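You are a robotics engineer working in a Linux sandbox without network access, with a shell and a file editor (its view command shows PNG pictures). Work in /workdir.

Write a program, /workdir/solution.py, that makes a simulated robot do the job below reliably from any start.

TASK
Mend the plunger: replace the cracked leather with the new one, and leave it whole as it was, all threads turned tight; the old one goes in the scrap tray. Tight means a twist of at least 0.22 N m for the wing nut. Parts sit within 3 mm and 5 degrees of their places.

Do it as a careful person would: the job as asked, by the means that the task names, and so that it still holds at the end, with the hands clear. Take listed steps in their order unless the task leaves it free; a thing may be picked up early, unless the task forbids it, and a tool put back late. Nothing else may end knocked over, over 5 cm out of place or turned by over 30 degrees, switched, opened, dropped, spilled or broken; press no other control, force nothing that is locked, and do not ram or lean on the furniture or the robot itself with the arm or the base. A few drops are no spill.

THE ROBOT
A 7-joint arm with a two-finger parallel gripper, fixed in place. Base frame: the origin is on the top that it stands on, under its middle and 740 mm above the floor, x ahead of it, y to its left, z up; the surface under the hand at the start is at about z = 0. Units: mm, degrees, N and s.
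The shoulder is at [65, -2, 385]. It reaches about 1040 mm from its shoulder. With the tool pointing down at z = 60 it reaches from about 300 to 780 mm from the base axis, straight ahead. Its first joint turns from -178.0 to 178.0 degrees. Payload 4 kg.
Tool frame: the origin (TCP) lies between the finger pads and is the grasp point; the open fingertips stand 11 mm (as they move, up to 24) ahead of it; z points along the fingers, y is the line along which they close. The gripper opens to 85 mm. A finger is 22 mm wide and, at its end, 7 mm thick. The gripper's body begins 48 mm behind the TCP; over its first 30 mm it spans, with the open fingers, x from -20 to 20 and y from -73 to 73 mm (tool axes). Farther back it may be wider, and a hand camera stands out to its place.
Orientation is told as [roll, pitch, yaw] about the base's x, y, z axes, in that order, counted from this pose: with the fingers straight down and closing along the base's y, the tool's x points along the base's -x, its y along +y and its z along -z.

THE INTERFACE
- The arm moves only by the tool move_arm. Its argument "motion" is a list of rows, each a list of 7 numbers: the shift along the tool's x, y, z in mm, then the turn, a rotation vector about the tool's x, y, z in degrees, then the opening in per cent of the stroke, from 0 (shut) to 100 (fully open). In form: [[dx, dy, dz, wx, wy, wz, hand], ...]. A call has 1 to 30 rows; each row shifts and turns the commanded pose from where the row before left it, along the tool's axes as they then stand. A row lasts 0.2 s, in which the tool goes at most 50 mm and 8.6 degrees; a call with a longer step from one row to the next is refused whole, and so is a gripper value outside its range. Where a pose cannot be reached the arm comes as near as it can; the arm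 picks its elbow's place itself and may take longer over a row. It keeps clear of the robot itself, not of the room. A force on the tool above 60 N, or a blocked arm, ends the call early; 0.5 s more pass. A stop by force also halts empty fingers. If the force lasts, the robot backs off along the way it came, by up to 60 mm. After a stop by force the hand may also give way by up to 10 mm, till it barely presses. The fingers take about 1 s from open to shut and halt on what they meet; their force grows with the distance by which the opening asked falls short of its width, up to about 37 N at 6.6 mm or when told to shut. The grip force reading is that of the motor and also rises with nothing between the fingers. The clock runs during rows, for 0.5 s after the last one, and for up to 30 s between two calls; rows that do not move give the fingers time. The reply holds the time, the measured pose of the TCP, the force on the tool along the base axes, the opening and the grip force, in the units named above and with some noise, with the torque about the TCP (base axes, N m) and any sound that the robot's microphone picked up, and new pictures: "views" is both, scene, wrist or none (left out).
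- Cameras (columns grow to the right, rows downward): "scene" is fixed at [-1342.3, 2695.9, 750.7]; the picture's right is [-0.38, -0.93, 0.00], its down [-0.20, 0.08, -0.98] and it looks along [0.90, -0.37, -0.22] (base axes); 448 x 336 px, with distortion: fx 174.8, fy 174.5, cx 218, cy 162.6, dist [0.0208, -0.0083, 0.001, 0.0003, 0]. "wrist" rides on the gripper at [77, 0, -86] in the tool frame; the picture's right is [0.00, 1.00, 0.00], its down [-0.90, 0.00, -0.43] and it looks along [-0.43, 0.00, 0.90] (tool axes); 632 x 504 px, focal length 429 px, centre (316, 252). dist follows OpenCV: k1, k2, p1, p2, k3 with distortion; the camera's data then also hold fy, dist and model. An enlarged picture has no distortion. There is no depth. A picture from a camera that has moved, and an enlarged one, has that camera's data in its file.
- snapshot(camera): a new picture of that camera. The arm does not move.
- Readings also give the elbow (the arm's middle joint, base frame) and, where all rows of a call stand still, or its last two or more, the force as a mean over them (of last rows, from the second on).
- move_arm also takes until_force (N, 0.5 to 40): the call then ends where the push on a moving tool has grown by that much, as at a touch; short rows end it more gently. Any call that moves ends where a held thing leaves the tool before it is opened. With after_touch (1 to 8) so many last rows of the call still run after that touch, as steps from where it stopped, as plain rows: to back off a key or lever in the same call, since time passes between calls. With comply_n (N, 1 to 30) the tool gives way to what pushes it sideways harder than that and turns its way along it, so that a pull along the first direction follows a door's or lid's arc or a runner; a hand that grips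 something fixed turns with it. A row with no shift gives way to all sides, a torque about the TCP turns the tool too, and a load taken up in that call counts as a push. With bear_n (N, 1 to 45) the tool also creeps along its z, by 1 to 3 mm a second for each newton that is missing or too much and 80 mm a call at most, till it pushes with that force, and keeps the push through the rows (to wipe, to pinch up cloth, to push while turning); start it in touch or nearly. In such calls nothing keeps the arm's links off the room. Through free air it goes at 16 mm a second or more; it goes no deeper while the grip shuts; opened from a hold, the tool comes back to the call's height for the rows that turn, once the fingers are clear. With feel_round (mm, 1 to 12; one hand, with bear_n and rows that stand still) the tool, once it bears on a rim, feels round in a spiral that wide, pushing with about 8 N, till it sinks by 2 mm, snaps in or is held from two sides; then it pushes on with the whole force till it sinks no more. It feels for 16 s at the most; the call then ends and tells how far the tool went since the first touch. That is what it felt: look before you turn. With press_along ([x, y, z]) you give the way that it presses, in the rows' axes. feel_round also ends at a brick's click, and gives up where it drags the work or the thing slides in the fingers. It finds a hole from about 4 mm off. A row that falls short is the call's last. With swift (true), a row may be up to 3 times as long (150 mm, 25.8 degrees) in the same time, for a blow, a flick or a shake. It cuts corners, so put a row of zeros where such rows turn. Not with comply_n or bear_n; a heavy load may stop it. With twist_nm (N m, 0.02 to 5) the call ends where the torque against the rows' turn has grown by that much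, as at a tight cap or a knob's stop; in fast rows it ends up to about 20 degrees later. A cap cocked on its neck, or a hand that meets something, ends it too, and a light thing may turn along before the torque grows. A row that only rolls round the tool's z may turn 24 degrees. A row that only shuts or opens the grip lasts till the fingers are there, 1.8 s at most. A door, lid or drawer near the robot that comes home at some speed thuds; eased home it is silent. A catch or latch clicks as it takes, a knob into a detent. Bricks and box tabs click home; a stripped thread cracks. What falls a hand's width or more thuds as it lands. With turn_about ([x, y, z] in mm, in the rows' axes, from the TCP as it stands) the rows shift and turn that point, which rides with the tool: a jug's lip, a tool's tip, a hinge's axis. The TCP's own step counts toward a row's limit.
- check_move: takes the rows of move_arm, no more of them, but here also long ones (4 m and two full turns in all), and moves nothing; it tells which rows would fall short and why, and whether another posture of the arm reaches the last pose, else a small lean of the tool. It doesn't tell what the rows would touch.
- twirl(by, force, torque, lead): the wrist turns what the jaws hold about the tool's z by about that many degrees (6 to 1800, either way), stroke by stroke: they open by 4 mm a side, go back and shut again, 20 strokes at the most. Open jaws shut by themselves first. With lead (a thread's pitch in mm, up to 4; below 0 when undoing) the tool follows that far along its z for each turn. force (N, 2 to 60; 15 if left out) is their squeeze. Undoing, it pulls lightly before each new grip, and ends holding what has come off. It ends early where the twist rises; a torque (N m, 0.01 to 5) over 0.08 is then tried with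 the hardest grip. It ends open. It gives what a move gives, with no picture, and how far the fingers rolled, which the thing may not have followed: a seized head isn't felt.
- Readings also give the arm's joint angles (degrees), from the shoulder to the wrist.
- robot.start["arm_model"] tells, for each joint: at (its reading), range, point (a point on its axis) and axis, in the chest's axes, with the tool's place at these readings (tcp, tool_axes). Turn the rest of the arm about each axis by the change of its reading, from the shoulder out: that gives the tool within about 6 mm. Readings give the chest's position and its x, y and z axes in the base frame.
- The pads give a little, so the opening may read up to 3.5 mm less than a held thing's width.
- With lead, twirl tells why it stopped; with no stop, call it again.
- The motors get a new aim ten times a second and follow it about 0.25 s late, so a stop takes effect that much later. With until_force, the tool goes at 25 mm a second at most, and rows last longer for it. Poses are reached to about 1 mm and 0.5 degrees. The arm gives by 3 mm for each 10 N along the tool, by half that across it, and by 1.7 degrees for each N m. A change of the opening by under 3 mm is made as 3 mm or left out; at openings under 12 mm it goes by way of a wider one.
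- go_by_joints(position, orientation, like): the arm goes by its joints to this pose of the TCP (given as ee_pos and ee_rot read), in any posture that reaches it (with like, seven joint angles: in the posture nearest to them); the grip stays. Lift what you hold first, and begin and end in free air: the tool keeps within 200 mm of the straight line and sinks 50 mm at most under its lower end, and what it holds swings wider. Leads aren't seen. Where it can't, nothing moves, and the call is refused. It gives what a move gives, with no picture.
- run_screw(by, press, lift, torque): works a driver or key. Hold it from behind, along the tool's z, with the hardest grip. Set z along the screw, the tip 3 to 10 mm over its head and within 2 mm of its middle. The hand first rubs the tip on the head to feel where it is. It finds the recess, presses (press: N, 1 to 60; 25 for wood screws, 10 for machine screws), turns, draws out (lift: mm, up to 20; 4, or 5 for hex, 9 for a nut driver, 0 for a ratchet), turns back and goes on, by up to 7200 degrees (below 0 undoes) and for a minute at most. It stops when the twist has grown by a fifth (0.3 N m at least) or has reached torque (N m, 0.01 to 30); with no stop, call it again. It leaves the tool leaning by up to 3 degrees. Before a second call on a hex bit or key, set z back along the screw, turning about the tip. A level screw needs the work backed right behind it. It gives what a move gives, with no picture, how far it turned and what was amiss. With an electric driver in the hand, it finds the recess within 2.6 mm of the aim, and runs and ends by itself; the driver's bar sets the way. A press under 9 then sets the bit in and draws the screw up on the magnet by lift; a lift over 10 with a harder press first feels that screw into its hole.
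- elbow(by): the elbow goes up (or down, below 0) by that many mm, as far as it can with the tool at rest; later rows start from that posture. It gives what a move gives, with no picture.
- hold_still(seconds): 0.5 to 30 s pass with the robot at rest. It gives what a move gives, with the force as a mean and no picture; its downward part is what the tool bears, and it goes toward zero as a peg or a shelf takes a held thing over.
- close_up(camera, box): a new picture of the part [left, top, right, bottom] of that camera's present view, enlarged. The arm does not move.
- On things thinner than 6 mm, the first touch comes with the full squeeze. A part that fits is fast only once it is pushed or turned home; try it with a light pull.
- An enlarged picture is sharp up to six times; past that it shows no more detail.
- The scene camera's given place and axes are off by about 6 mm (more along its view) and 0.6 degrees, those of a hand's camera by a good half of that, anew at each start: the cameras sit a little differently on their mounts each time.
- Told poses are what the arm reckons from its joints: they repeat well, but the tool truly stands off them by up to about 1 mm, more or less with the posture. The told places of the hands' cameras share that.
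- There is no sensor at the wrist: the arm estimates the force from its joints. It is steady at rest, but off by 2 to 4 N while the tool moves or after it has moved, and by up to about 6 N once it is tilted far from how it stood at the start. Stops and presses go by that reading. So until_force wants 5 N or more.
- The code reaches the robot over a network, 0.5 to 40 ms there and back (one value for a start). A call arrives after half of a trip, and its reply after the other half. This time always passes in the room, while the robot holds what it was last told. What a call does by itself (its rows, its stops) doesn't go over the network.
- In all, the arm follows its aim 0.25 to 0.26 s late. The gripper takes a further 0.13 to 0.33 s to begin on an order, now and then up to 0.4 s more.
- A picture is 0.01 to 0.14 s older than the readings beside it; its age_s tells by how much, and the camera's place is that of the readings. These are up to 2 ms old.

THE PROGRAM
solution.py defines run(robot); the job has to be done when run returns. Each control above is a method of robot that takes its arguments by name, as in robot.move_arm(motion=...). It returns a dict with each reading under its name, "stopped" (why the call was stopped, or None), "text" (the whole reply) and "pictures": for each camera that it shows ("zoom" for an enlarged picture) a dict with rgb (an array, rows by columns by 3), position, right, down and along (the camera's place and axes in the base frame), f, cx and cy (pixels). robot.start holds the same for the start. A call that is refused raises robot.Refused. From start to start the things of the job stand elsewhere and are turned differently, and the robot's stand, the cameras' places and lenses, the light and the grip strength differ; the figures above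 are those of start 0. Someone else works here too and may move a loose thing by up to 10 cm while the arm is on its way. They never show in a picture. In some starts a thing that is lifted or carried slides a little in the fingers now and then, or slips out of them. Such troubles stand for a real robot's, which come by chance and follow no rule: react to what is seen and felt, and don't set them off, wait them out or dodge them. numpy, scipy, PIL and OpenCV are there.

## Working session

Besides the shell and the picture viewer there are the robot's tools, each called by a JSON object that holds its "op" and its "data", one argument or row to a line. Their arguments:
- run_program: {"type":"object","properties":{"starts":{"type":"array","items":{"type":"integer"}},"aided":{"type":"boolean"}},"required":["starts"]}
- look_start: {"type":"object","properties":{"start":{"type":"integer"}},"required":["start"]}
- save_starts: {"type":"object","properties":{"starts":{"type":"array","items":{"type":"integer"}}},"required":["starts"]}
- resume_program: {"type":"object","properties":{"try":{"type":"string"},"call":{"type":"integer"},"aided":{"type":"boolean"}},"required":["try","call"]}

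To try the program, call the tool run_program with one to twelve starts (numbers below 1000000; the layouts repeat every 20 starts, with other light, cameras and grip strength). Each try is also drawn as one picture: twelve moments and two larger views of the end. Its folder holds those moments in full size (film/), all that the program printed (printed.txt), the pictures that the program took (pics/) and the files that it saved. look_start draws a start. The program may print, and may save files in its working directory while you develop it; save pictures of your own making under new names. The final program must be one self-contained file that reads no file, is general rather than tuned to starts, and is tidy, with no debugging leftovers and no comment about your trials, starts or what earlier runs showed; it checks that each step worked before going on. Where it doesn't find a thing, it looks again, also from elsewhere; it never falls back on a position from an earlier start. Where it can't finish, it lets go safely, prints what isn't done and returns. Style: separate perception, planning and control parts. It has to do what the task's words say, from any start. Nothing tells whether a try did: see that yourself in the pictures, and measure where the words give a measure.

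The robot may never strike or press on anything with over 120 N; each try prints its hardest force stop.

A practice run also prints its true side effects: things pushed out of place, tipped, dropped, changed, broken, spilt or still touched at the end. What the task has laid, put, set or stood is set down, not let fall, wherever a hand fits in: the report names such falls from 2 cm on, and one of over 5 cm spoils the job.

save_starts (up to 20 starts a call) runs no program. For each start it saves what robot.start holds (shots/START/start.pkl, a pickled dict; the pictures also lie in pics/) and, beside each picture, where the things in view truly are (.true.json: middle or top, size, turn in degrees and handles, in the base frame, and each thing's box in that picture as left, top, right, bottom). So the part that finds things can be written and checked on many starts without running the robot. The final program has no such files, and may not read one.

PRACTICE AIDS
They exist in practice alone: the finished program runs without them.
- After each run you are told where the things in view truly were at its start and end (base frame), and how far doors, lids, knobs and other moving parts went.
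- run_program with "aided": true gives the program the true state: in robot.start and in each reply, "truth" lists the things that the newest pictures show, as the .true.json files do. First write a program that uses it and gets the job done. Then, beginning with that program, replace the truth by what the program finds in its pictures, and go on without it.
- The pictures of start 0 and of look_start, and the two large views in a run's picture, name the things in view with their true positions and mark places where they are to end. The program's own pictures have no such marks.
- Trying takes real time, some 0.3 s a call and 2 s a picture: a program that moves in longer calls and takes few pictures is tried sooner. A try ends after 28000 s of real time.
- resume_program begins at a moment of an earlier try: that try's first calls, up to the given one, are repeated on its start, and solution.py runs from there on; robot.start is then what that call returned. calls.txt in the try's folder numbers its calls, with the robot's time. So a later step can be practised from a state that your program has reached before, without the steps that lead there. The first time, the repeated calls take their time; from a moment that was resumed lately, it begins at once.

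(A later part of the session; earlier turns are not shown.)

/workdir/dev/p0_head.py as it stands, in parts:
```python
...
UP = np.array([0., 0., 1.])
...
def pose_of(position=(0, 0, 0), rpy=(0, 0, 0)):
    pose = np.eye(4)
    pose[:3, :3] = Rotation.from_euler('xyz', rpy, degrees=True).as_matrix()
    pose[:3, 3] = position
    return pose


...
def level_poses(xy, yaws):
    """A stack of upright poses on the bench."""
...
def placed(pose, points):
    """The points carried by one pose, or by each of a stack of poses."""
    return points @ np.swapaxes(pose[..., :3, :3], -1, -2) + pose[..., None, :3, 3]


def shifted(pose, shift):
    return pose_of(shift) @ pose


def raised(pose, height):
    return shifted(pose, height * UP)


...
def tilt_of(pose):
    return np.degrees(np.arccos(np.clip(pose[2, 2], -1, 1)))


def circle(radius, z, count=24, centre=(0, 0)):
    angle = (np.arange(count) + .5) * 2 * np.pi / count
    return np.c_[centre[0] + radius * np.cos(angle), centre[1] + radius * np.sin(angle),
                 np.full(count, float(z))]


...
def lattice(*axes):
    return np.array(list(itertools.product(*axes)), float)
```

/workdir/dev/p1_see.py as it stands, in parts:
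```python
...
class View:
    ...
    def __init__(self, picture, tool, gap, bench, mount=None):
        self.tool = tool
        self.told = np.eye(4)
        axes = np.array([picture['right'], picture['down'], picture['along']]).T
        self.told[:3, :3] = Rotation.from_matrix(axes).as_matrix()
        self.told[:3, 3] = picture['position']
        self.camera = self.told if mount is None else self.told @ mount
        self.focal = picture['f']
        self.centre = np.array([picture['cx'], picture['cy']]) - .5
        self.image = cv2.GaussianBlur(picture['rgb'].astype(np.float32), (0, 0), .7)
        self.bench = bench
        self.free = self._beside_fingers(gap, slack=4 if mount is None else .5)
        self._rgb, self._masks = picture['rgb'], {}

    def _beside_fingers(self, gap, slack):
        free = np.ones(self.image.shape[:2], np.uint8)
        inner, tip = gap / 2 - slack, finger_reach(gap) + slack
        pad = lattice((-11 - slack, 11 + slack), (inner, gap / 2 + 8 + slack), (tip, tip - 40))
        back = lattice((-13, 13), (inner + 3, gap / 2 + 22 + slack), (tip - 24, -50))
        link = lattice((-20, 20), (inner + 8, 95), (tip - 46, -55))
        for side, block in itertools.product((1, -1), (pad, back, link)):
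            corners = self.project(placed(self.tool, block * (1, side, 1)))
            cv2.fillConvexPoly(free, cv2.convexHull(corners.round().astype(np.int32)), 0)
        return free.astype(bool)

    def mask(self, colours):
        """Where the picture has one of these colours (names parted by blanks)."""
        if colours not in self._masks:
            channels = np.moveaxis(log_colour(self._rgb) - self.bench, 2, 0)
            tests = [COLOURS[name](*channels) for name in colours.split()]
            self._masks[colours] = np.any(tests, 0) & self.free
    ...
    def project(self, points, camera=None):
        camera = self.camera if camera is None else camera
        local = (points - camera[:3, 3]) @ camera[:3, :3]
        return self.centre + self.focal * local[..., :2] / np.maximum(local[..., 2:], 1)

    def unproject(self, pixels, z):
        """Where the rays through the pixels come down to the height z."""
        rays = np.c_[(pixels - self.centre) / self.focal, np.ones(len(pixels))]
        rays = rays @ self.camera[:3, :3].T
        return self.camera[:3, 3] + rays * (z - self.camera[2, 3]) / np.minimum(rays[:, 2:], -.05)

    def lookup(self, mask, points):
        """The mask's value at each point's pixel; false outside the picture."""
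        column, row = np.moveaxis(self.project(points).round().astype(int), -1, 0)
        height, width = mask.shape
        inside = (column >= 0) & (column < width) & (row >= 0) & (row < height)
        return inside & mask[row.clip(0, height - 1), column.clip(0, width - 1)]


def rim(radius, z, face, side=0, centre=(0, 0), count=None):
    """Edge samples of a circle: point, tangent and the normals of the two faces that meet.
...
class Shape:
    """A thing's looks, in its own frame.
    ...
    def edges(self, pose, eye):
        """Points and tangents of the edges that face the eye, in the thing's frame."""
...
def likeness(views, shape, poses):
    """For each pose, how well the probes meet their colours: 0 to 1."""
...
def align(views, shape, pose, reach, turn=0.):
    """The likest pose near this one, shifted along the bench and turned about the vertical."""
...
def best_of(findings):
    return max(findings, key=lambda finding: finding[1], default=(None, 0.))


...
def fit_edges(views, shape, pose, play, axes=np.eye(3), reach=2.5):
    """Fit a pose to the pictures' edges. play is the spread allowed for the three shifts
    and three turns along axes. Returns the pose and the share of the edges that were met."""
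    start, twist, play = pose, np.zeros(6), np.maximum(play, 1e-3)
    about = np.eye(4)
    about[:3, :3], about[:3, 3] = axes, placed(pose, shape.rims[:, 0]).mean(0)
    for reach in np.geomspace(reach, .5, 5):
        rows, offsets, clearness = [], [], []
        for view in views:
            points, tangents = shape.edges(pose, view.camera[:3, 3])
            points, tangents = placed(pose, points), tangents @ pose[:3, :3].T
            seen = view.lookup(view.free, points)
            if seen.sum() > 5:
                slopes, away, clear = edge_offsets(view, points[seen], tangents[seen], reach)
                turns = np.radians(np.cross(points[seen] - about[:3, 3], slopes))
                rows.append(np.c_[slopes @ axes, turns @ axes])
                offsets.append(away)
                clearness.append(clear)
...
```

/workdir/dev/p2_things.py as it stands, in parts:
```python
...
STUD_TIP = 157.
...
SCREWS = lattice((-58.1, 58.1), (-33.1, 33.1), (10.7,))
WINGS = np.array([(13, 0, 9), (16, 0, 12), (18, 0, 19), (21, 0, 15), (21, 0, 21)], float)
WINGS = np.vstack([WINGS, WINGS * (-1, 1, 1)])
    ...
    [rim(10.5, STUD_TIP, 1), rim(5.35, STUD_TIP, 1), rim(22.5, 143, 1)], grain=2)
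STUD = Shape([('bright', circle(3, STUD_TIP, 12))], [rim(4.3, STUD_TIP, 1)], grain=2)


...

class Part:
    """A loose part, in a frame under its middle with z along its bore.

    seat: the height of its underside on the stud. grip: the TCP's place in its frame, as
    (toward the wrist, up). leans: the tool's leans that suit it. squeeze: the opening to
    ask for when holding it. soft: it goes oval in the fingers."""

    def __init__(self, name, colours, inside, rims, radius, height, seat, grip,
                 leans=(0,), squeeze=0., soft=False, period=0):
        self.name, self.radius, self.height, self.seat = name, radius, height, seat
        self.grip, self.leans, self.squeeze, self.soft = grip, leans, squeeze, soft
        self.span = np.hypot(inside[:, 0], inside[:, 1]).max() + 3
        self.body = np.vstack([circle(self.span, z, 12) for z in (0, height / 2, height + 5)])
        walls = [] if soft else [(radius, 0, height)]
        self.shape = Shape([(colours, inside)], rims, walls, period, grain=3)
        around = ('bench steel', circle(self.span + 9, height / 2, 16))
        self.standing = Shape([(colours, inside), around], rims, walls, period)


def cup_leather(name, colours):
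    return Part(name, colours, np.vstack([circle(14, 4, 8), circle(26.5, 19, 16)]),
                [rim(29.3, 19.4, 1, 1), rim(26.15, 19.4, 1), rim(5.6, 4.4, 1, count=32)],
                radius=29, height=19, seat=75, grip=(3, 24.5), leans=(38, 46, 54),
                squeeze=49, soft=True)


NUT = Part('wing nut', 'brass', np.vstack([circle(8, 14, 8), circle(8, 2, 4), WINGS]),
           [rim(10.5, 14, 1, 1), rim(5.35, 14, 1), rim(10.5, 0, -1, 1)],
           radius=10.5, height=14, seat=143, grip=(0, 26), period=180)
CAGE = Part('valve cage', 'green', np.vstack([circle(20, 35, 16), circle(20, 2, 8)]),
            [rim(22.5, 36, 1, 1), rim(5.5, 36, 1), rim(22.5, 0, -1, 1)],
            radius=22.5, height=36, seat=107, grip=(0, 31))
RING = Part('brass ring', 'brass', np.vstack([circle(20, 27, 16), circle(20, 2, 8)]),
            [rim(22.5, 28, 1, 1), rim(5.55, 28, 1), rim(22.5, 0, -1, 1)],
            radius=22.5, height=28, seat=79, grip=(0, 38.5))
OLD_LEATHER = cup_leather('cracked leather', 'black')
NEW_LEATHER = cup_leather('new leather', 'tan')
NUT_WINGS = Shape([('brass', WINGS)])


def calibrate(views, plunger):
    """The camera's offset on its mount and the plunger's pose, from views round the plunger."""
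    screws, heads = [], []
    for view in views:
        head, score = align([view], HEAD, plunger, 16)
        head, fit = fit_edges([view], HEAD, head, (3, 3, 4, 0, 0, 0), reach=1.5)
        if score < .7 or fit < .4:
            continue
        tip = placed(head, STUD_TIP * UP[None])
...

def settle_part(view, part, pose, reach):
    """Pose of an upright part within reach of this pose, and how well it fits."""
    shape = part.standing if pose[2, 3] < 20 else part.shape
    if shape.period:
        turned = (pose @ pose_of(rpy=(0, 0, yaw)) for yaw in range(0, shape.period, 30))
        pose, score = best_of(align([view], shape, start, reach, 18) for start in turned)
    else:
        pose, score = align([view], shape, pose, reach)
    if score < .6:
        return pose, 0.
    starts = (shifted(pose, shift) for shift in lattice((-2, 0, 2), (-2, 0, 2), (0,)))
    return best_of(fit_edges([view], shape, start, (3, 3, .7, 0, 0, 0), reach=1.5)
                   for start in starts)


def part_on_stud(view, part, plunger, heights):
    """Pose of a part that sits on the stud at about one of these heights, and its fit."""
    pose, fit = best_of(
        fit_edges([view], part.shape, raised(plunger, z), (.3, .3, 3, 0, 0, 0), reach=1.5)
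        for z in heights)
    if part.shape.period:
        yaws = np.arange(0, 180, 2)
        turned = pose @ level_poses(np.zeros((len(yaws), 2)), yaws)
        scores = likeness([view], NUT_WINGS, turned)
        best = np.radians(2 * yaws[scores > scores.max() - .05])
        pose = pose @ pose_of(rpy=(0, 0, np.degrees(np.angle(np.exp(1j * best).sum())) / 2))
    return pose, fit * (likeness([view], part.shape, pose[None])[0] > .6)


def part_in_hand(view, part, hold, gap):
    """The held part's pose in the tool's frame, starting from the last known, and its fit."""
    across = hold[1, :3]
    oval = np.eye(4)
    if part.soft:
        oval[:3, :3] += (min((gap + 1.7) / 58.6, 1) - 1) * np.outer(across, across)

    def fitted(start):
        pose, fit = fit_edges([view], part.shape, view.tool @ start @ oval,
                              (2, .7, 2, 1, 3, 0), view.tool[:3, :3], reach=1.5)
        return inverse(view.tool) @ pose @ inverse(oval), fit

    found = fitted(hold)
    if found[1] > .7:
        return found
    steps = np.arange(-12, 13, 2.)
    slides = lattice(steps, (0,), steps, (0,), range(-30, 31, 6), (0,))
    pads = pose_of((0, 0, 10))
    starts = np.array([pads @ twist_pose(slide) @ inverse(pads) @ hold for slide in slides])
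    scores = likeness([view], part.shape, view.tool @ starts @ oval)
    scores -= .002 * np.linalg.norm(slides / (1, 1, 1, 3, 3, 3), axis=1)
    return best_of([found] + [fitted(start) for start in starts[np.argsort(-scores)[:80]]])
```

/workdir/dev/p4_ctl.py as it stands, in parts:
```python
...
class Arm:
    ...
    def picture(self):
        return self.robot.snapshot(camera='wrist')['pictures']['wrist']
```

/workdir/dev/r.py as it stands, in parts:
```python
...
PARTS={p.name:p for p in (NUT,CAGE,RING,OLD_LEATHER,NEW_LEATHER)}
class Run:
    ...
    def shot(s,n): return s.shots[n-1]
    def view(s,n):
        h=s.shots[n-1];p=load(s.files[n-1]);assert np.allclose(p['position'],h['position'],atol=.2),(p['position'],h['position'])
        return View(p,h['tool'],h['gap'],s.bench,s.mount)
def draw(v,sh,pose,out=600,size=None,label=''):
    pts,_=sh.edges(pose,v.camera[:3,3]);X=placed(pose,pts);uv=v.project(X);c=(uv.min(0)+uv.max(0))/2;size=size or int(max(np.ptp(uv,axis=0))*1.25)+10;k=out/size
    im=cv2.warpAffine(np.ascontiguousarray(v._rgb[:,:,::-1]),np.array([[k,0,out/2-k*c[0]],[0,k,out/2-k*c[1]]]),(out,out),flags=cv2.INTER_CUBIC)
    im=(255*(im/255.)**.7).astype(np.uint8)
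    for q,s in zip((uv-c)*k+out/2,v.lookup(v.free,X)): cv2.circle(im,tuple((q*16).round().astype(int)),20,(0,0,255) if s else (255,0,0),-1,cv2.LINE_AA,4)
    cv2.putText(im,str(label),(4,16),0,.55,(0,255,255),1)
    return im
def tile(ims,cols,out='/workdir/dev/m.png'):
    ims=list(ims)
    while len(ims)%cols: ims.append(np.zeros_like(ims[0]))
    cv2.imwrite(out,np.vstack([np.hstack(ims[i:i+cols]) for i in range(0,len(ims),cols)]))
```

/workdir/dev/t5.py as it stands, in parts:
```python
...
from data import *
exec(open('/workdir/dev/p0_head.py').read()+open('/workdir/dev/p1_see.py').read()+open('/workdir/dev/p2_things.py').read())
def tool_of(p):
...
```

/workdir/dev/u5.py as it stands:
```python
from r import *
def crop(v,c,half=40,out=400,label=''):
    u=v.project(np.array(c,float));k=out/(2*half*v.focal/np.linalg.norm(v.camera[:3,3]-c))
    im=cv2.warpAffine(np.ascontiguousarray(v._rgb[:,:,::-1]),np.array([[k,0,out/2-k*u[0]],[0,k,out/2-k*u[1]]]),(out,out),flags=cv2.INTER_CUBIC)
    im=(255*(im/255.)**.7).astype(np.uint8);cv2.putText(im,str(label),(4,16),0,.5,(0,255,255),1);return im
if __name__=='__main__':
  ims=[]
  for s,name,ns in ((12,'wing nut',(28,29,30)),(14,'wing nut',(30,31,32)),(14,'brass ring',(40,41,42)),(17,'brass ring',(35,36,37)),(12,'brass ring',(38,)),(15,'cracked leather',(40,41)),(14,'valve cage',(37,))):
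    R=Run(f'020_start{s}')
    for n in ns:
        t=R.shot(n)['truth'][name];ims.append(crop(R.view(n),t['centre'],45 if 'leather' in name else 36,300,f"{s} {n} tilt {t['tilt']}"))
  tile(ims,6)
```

```bash
cd /workdir/dev; mkdir -p old; cp p[0-9]_*.py old/; python3 - <<'EOF'
def sub(f,a,b):
    s=open(f).read(); assert a in s,(f,a); open(f,'w').write(s.replace(a,b))
sub('p1_see.py','''        for side, block in itertools.product((1, -1), (pad, back, link)):
            corners = self.project(placed(self.tool, block * (1, side, 1)))
            cv2.fillConvexPoly(free, cv2.convexHull(corners.round().astype(np.int32)), 0)
        return free.astype(bool)
''','''        for side, block in itertools.product((1, -1), (pad, back, link)):
            self.leave_out(placed(self.tool, block * (1, side, 1)))

    def leave_out(self, points):
        """Count the part of the picture that these points span as unseen."""
        corners = self.project(points).clip(-2e4, 2e4).round().astype(np.int32)
        covered = np.zeros(self.free.shape, np.uint8)
        cv2.fillConvexPoly(covered, cv2.convexHull(corners), 1)
        self.free, self._masks = self.free & (covered == 0), {}
''')
sub('p1_see.py','''        self.free = self._beside_fingers(gap, slack=4 if mount is None else .5)
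        self._rgb, self._masks = picture['rgb'], {}

    def _beside_fingers(self, gap, slack):
        free = np.ones(self.image.shape[:2], np.uint8)
''','''        self.free = np.ones(self.image.shape[:2], bool)
        self._rgb, self._masks = picture['rgb'], {}
        self._leave_out_fingers(gap, slack=4 if mount is None else .5)

    @property
    def eye(self):
        return self.camera[:3, 3]

    def _leave_out_fingers(self, gap, slack):
''')
sub('p1_see.py',"shape.edges(pose, view.camera[:3, 3])","shape.edges(pose, view.eye)")
sub('p1_see.py',"return self.camera[:3, 3] + rays * (z - self.camera[2, 3]) / np.minimum(rays[:, 2:], -.05)","return self.eye + rays * (z - self.eye[2]) / np.minimum(rays[:, 2:], -.05)")
s=open('p2_things.py').read()
a=s.index('class Part:'); b=s.index('def calibrate')
s=s[:a]+'''class Part:
    """A loose part, in a frame under its middle with z along its bore.

    seat: the height of its underside on the stud. grip: the TCP's place in its frame for
    work on the stud, as (toward the wrist, up), and leans: the tool's leans that suit it.
    squeeze: the opening to ask for when holding it; a soft part goes oval under that.
    rights_itself: the tilt from which it falls back onto its underside. marks: probes
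    that tell its top from its bottom."""

    def __init__(self, name, colours, inside, rims, wall, seat, grip, leans=(0,), squeeze=0.,
                 rights_itself=15, marks=(), period=0):
        self.name, self.colours, self.seat = name, colours, seat
        self.grip, self.leans, self.squeeze, self.soft = grip, leans, squeeze, squeeze > 0
        self.rights_itself = rights_itself
        self.radius, _, self.height = wall
        self.shape = Shape([(colours, inside)], rims, [wall], period, grain=3)
        self.marked = Shape([(colours, inside), *marks])
        self.body = self.shape.rims[::3, 0]
        self.span = np.hypot(self.body[:, 0], self.body[:, 1]).max()
        self.middle = self.body[:, 2].max() / 2 * UP

    def lowest(self, pose):
        return placed(pose, self.body)[:, 2].min()

    def centre(self, pose):
        return placed(pose, self.middle[None])[0]


def tube(radius, bore, height):
    return [rim(radius, height, 1, 1), rim(bore, height, 1), rim(radius, 0, -1, 1)]


def wing_edges():
    outline = np.array([(10.5, 0, 3.7), (22.2, 0, 9.7), (23.6, 0, 22), (16.1, 0, 24), (10, 0, 15)])
    for end, side in itertools.product((1, -1), (1, -1)):
        for a, b in zip(outline[:-1] * (end, 1, 1), outline[1:] * (end, 1, 1)):
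            tangent = (b - a) / np.linalg.norm(b - a)
            normals = (0, side, 0), np.cross((0, end, 0), tangent)
            yield np.array([(point + (0, 2.5 * side, 0), tangent, *normals)
                            for point in np.linspace(a, b, 7)[1:-1]])


def cup_leather(name, colours):
    inside = np.vstack([circle(14, 4, 8), circle(27, 18, 16), circle(26, 4, 12)])
    rims = [rim(29.3, 19.4, 1, 1), rim(26.15, 19.4, 1), rim(5.6, 4.4, 1, count=32),
            rim(29.3, 4.4, -1, 1, count=36), rim(26.5, 0, -1, count=36), rim(5.6, 0, -1, count=32)]
    return Part(name, colours, inside, rims, (29.3, 4.4, 19.4), seat=75, grip=(3, 24.5),
                leans=(38, 46, 54), squeeze=49, rights_itself=74)


NUT = Part('wing nut', 'brass', np.vstack([circle(8.5, 13, 8), circle(8.5, 1.5, 8), WINGS]),
           [*tube(10.5, 5.35, 14), rim(5.35, 0, -1), *wing_edges()], (10.5, 0, 14),
           seat=143, grip=(0, 26), period=180)
CAGE = Part('valve cage', 'green red', np.vstack([circle(20.5, 34, 16), circle(20.5, 2, 16)]),
            tube(22.6, 5.5, 36), (22.6, 0, 36), seat=107, grip=(0, 31),
            marks=[('red', np.vstack([circle(11, z, 24) for z in (8, 11, 14)])),
                   ('green', circle(11, 36, 12))])
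RING = Part('brass ring', 'brass', np.vstack([circle(20.5, 26, 16), circle(20.5, 2, 16)]),
            [*tube(22.6, 5.55, 28), rim(5.55, 0, -1)], (22.6, 0, 28), seat=79, grip=(0, 38.5))
OLD_LEATHER = cup_leather('cracked leather', 'black')
NEW_LEATHER = cup_leather('new leather', 'tan')
LEATHER_ON_BENCH = Shape([*NEW_LEATHER.shape.probes, ('bench steel', circle(38, 10, 16))])


def overturned(part, pose):
    """The pose with the part's two ends changed round."""
    return pose @ pose_of(2 * part.middle, (180, 0, 0))


'''+s[b:]
a=s.index('def settle_part'); b=s.index('def part_in_hand')
s=s[:a]+'''def settle_part(view, part, pose, reach):
    """Pose of a part that has moved along the bench by up to reach, and how well it fits."""
    turn = 12 if part.shape.period or tilt_of(pose) > 10 else 0
    pose, score = align([view], part.shape, pose, reach, turn)
    if score < .7:
        return pose, 0.
    starts = (shifted(pose, shift) for shift in lattice((-2, 0, 2), (-2, 0, 2), (0,)))
    return best_of(fit_edges([view], part.shape, start, (3, 3, 0, 0, 0, turn / 2), reach=1.5)
                   for start in starts)


def spots_of(view, part):
    """Where the view shows patches of the part's colour and of about its size."""
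    mask = cv2.morphologyEx(view.mask(part.colours).astype(np.uint8), cv2.MORPH_CLOSE,
                            np.ones((5, 5)))
    _, _, stats, pixels = cv2.connectedComponentsWithStats(mask)
    spots = view.unproject(pixels[1:], 15)
    depths = (spots - view.eye) @ view.camera[:3, 2]
    sizes = stats[1:, cv2.CC_STAT_AREA] * (depths / view.focal) ** 2 / (np.pi * part.radius ** 2)
    return spots[(sizes > .25) & (sizes < 3.5) & (np.hypot(spots[:, 0], spots[:, 1]) < 1100)]


def fallen_part(views, part, spot):
    """Pose of a part that lies in any attitude near the spot, and how well it fits."""
    steps = np.arange(-56, 57, 3.5)
    voxels = spot + lattice(steps, steps, steps + 8)
    votes = sum(view.lookup(view.mask(part.colours), voxels) * 1.
                - view.lookup(view.free & ~view.mask(part.colours), voxels) * 3 for view in views)
    if votes.max() < 2:
        return None, 0.
    voxels = voxels[votes >= min(votes.max(), 2)]
    centre = np.median(voxels, 0)
    for _ in range(3):
        distances = np.linalg.norm(voxels - centre, axis=1)
        centre = voxels[distances < distances.min() + 1.3 * part.span].mean(0)

    spins = range(0, part.shape.period, 20) or (0,)
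    angles = [(spin, tilt, around) for tilt in range(0, 181, 15) for spin in spins
              for around in np.linspace(0, 360, int(24 * np.sin(np.radians(tilt))) + 1, False)]
    turns = np.tile(np.eye(4), (len(angles), 1, 1))
    turns[:, :3, :3] = Rotation.from_euler('zyz', angles, degrees=True).as_matrix()
    shifts = lattice((0, -3, 3), (0, -3, 3), (0, -3, 3, -6, 6))
    trials = np.array([shifted(turns @ pose_of(-part.middle), centre + shift) for shift in shifts])
    scores = np.array([likeness(views, part.shape, poses) for poses in trials])
    scores -= .002 * np.linalg.norm(shifts, axis=1)[:, None]
    starts = [trials[scores[:, k].argmax(), k] for k in np.argsort(-scores.max(0))[:30]]

    def fitted(start):
        return fit_edges(views, part.shape, start, (3, 3, 3, 8, 8, 8), reach=2.5)

    pose, fit = fitted(best_of(map(fitted, starts))[0])
    if part is not NUT:
        findings = [(pose, fit), fitted(overturned(part, pose))]
        pose, fit = max(findings, key=lambda found: (
            -tilt_of(found[0]) if part is RING
            else found[1] * likeness(views, part.marked, found[0][None])[0]))
    return pose, fit * (likeness(views, part.shape, pose[None])[0] > .7)


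def part_on_stud(view, part, plunger, heights):
    """Pose of a part that sits on the stud at about one of these heights, and its fit."""
    yaws = np.arange(0, part.shape.period or 1, 3)
    turned = level_poses(np.zeros((len(yaws), 2)), yaws)
    findings = []
    for z in heights:
        scores = likeness([view], part.shape, raised(plunger, z) @ turned)
        best = np.radians(2 * yaws[scores > scores.max() - .04])
        yaw = np.degrees(np.angle(np.exp(1j * best).sum())) / 2
        start = raised(plunger, z) @ pose_of(rpy=(0, 0, yaw))
        findings.append(fit_edges([view], part.shape, start, (.3, .3, 3, 0, 0, 5), reach=1.5))
    pose, fit = best_of(findings)
    return pose, fit * (likeness([view], part.shape, pose[None])[0] > .6)


'''+s[b:]
s=s.replace('''STUD = Shape([('bright', circle(3, STUD_TIP, 12))], [rim(4.3, STUD_TIP, 1)], grain=2)
''','')
s=s.replace("WINGS = np.array([(13, 0, 9), (16, 0, 12), (18, 0, 19), (21, 0, 15), (21, 0, 21)], float)","WINGS = np.array([(13, 0, 8), (13, 0, 16), (17, 0, 22), (20.5, 0, 12), (21.5, 0, 20.5)])")
open('p2_things.py','w').write(s)
EOF
cat > u7.py <<'EOF'
from u5 import *
import time,re
ims=[]
for d in sys.argv[1:]:
    R=Run(d);L=open(R.d+'/log.txt').read()
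    for m in re.finditer(r"FELL (\w+ \w+) .* shot (\d+)",L):
        name=m[1];n=int(m[2]);P=PARTS[name];t=R.shot(n)['truth'][name];c=np.array(t['centre'])
        sp=spots_of(R.view(n),P);d=np.linalg.norm(sp[:,:2]-c[:2],axis=1) if len(sp) else np.array([999])
        vs=[int(x) for x in re.findall('VIEW '+name+r' (\d+)',L)]
        vs=[R.view(k) for k in (vs if len(vs)>1 else vs+[n])]
        t0=time.time();pose,fit=fallen_part(vs,P,c*(1,1,0)+(6,-6,15))
        if pose is None: print(R.d[-7:],name,'none');continue
        print(R.d[-7:],name,'spots',len(sp),'off %.0f'%d.min(),'| fit %.2f'%fit,'like %.2f'%likeness(vs,P.shape,pose[None])[0],'err',P.centre(pose)-c,'tilt %.0f'%tilt_of(pose),t['tilt'],'low %.1f'%P.lowest(pose),'%.1fs'%(time.time()-t0))
        ims.append(draw(vs[0],P.shape,pose,300))
tile(ims,6)
EOF
python3 u7.py 020_start12 020_start14 020_start15 020_start17
```

```text
start12 wing nut spots 2 off 2 | fit 0.61 like 0.96 err [-0.72  1.05 -0.54] tilt 90 90 low 0.1 0.8s
start12 valve cage spots 1 off 1 | fit 0.73 like 0.92 err [-0.09 -0.12  0.44] tilt 2 0 low -0.5 0.5s
start12 brass ring spots 2 off 2 | fit 0.84 like 0.91 err [-0.65  0.97  0.21] tilt 0 0 low 0.2 0.4s
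start12 cracked leather spots 2 off 3 | fit 0.65 like 1.00 err [-0.5   0.76 -1.17] tilt 5 0 low -2.9 0.4s
start12 new leather spots 1 off 2 | fit 0.71 like 0.99 err [-0.15  0.52 -0.73] tilt 1 0 low -0.9 0.5s
start14 wing nut spots 2 off 1 | fit 0.71 like 0.99 err [-0.43  1.06  1.28] tilt 179 180 low 1.5 0.7s
start14 valve cage spots 1 off 2 | fit 0.71 like 0.92 err [-1.42  0.87 -0.81] tilt 1 0 low -1.1 0.5s
start14 brass ring spots 2 off 1 | fit 0.74 like 0.97 err [-0.63  0.63 -0.54] tilt 90 90 low -0.1 0.4s
start15 wing nut spots 2 off 3 | fit 0.79 like 1.00 err [ 0.75 -0.43  0.17] tilt 90 90 low 0.9 0.5s
start15 valve cage spots 1 off 5 | fit 0.84 like 0.94 err [-0.64 -0.74 -0.15] tilt 0 0 low -0.3 0.5s
start15 brass ring spots 2 off 2 | fit 0.78 like 0.96 err [-0.53 -1.47 -0.6 ] tilt 1 0 low -0.9 0.4s
start15 cracked leather spots 2 off 6 | fit 0.40 like 0.97 err [-1.25 -3.23 -5.63] tilt 34 35 low -5.5 0.5s
start15 new leather spots 1 off 1 | fit 0.86 like 0.97 err [-0.06 -0.77 -0.69] tilt 1 0 low -0.8 0.4s
start17 wing nut spots 2 off 0 | fit 0.77 like 0.89 err [ 0.79  0.86 -3.24] tilt 4 0 low -3.8 0.5s
start17 valve cage spots 1 off 0 | fit 0.76 like 0.90 err [0.27 0.03 0.01] tilt 0 0 low -0.0 0.5s
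start17 brass ring spots 2 off 1 | fit 0.81 like 0.97 err [ 0.92 -0.66 -0.2 ] tilt 0 180 low -0.3 0.4s
start17 cracked leather spots 1 off 2 | fit 0.69 like 1.00 err [ 0.47  0.35 -1.25] tilt 3 0 low -2.5 0.5s
start17 new leather spots 1 off 1 | fit 0.78 like 0.99 err [ 0.57 -0.47 -1.23] tilt 1 0 low -1.4 0.5s
```

View /workdir/dev/m.png

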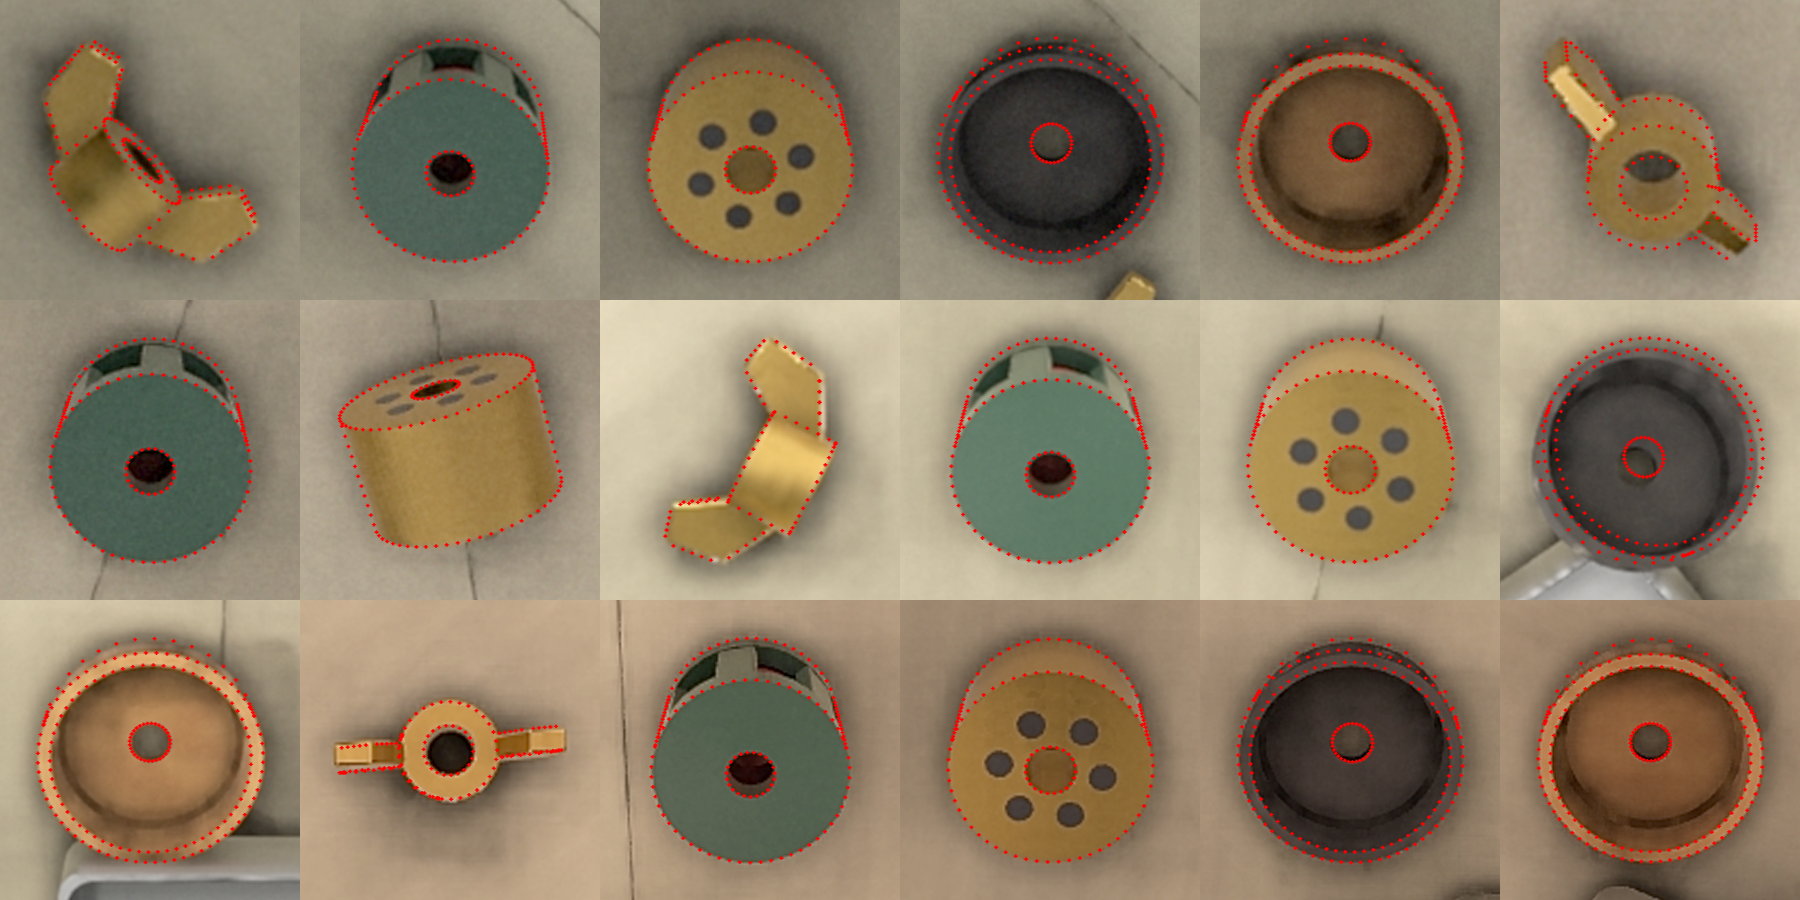

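```bash
cd /workdir/dev; cat > u8.py <<'EOF'
from u5 import *
top=Shape([],[rim(29.3,19.4,1,1),rim(26.15,19.4,1),rim(5.6,4.4,1,count=32)])
ims=[]
for s,ns in ((15,(47,48,49)),(17,(48,49,50))):
    R=Run(f'020_start{s}');vs=[R.view(n) for n in ns];c=np.array(R.shot(ns[0])['truth']['new leather']['centre'])
    pose,fit=fit_edges(vs,top,pose_of(c*(1,1,0)),(3,3,1,0,0,0));print(pose[:3,3],fit)
    ims.append(draw(vs[1],Shape([],[rim(29.3,19.4,1,1),rim(26.5,0,-1,1),rim(28,4.4,-1,1,count=30)]),pose,600))
R=Run('020_start15');t=R.shot(41)['truth']['cracked leather'];ims.append(crop(R.view(41),t['centre'],38,600))
tile(ims,3)
EOF
python3 u8.py
```

```text
[403.9  404.18  -0.48] 0.90789074
[331.56 285.46  -0.95] 0.8192771
```

View /workdir/dev/m.png

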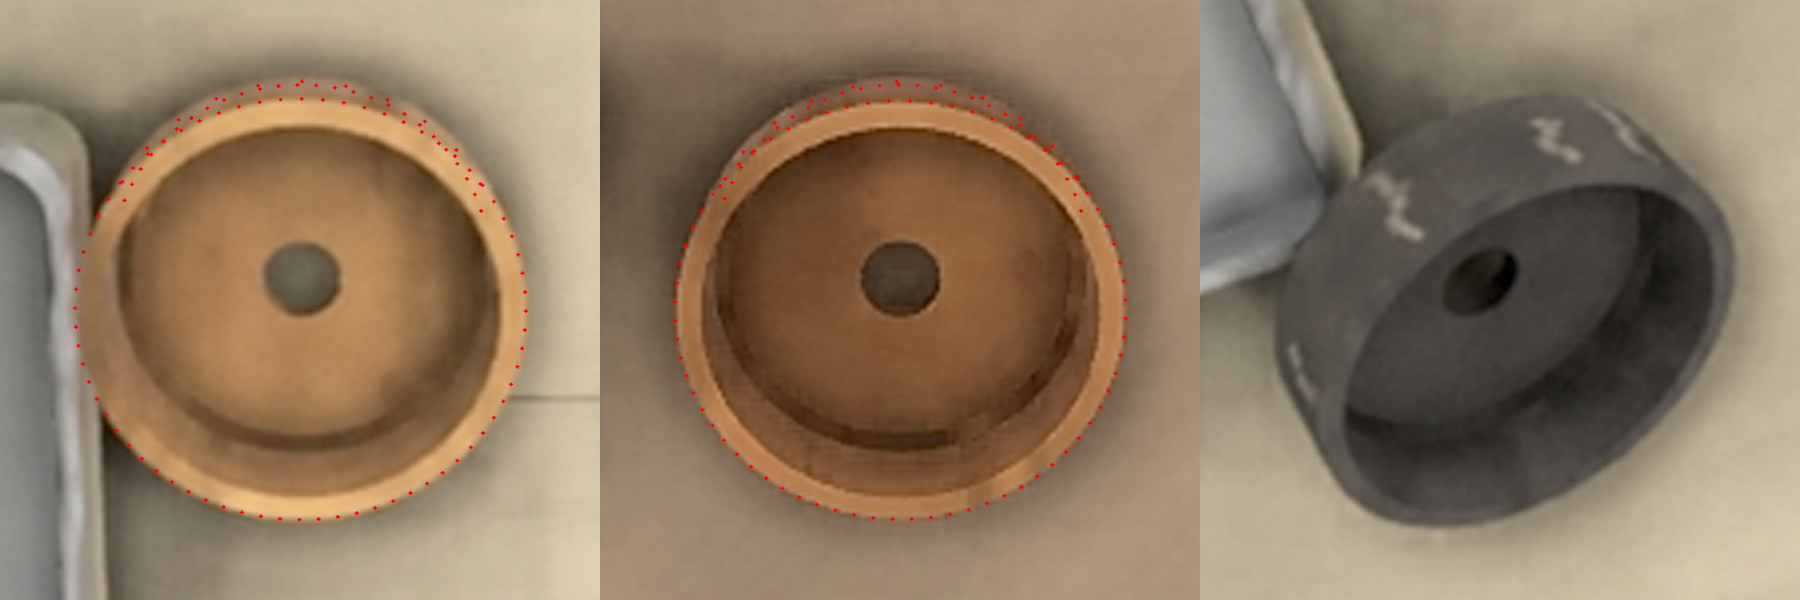

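```bash
cd /workdir/dev; python3 - <<'EOF'
def sub(f,a,b):
    s=open(f).read(); assert a in s,(f,a); open(f,'w').write(s.replace(a,b))
sub('p2_things.py','''[rim(29.3, 19.4, 1, 1), rim(26.15, 19.4, 1), rim(5.6, 4.4, 1, count=32),
            rim(29.3, 4.4, -1, 1, count=36), rim(26.5, 0, -1, count=36), rim(5.6, 0, -1, count=32)]''','''[rim(29.2, 19.1, 1, 1), rim(26.05, 19.1, 1), rim(5.6, 4.1, 1, count=32),
            rim(29, 4, -1, 1, count=36), rim(26.5, 0, -1, count=36), rim(5.6, 0, -1, count=32)]''')
sub('p2_things.py','(29.3, 4.4, 19.4)','(29.1, 4, 19)')
sub('p2_things.py','/ 58.6','/ 58.4')
sub('p2_things.py','''    scores -= .002 * np.linalg.norm(shifts, axis=1)[:, None]
''','''    scores -= .002 * np.linalg.norm(shifts, axis=1)[:, None] + (part.lowest(trials) < -4)
''')
sub('p2_things.py',"return placed(pose, self.body)[:, 2].min()","return placed(pose, self.body)[..., 2].min(-1)")
sub('p2_things.py','''    pose, fit = fitted(best_of(map(fitted, starts))[0])
''','''    pose, fit = best_of(map(fitted, starts))
    for _ in range(2):
        pose, fit = best_of(fitted(shifted(pose, shift)) for shift in shifts if abs(shift[2]) < 4)
''')
EOF
python3 u7.py 020_start12 020_start14 020_start15 020_start17
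```

```text
start12 wing nut spots 2 off 2 | fit 0.64 like 0.95 err [-0.9   0.88 -0.64] tilt 91 90 low -0.1 1.5s
start12 valve cage spots 1 off 1 | fit 0.74 like 0.92 err [-0.14  0.57 -0.05] tilt 0 0 low -0.2 0.9s
start12 brass ring spots 2 off 2 | fit 0.84 like 0.95 err [-0.66  0.97  0.21] tilt 0 0 low 0.2 0.9s
start12 cracked leather spots 2 off 3 | fit 0.71 like 0.99 err [-0.66  0.72 -0.54] tilt 1 0 low -0.4 1.1s
start12 new leather spots 1 off 2 | fit 0.76 like 0.99 err [-0.16  0.55 -0.42] tilt 1 0 low -0.2 1.1s
start14 wing nut spots 2 off 1 | fit 0.73 like 0.99 err [-0.43  1.05  1.23] tilt 179 180 low 1.4 1.5s
start14 valve cage spots 1 off 2 | fit 0.74 like 0.94 err [-1.75  1.23 -0.84] tilt 2 0 low -1.6 1.0s
start14 brass ring spots 2 off 1 | fit 0.74 like 0.97 err [-0.62  0.63 -0.53] tilt 90 90 low -0.1 0.9s
start15 wing nut spots 2 off 3 | fit 0.81 like 1.00 err [ 0.69 -0.8   0.77] tilt 92 90 low 1.5 1.2s
start15 valve cage spots 1 off 5 | fit 0.85 like 0.94 err [-0.64 -0.73 -0.13] tilt 0 0 low -0.3 1.0s
start15 brass ring spots 2 off 2 | fit 0.80 like 0.96 err [-0.55 -1.54 -0.68] tilt 1 0 low -0.9 1.0s
start15 cracked leather spots 2 off 6 | fit 0.65 like 0.98 err [-0.52 -1.19 -0.18] tilt 36 35 low -0.3 1.2s
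start15 new leather spots 1 off 1 | fit 0.90 like 0.94 err [-0.02 -0.74 -0.37] tilt 0 0 low -0.1 1.1s
start17 wing nut spots 2 off 0 | fit 0.76 like 0.89 err [ 0.83  0.74 -3.18] tilt 2 0 low -3.3 1.1s
start17 valve cage spots 1 off 0 | fit 0.77 like 0.90 err [0.25 0.02 0.02] tilt 0 0 low -0.0 1.0s
start17 brass ring spots 2 off 1 | fit 0.80 like 0.97 err [ 0.91 -0.65 -0.19] tilt 0 180 low -0.3 0.9s
start17 cracked leather spots 1 off 2 | fit 0.80 like 1.00 err [ 0.55  0.42 -0.32] tilt 1 0 low -0.2 1.1s
start17 new leather spots 1 off 1 | fit 0.80 like 0.99 err [ 0.56 -0.49 -0.94] tilt 1 0 low -0.7 1.1s
```

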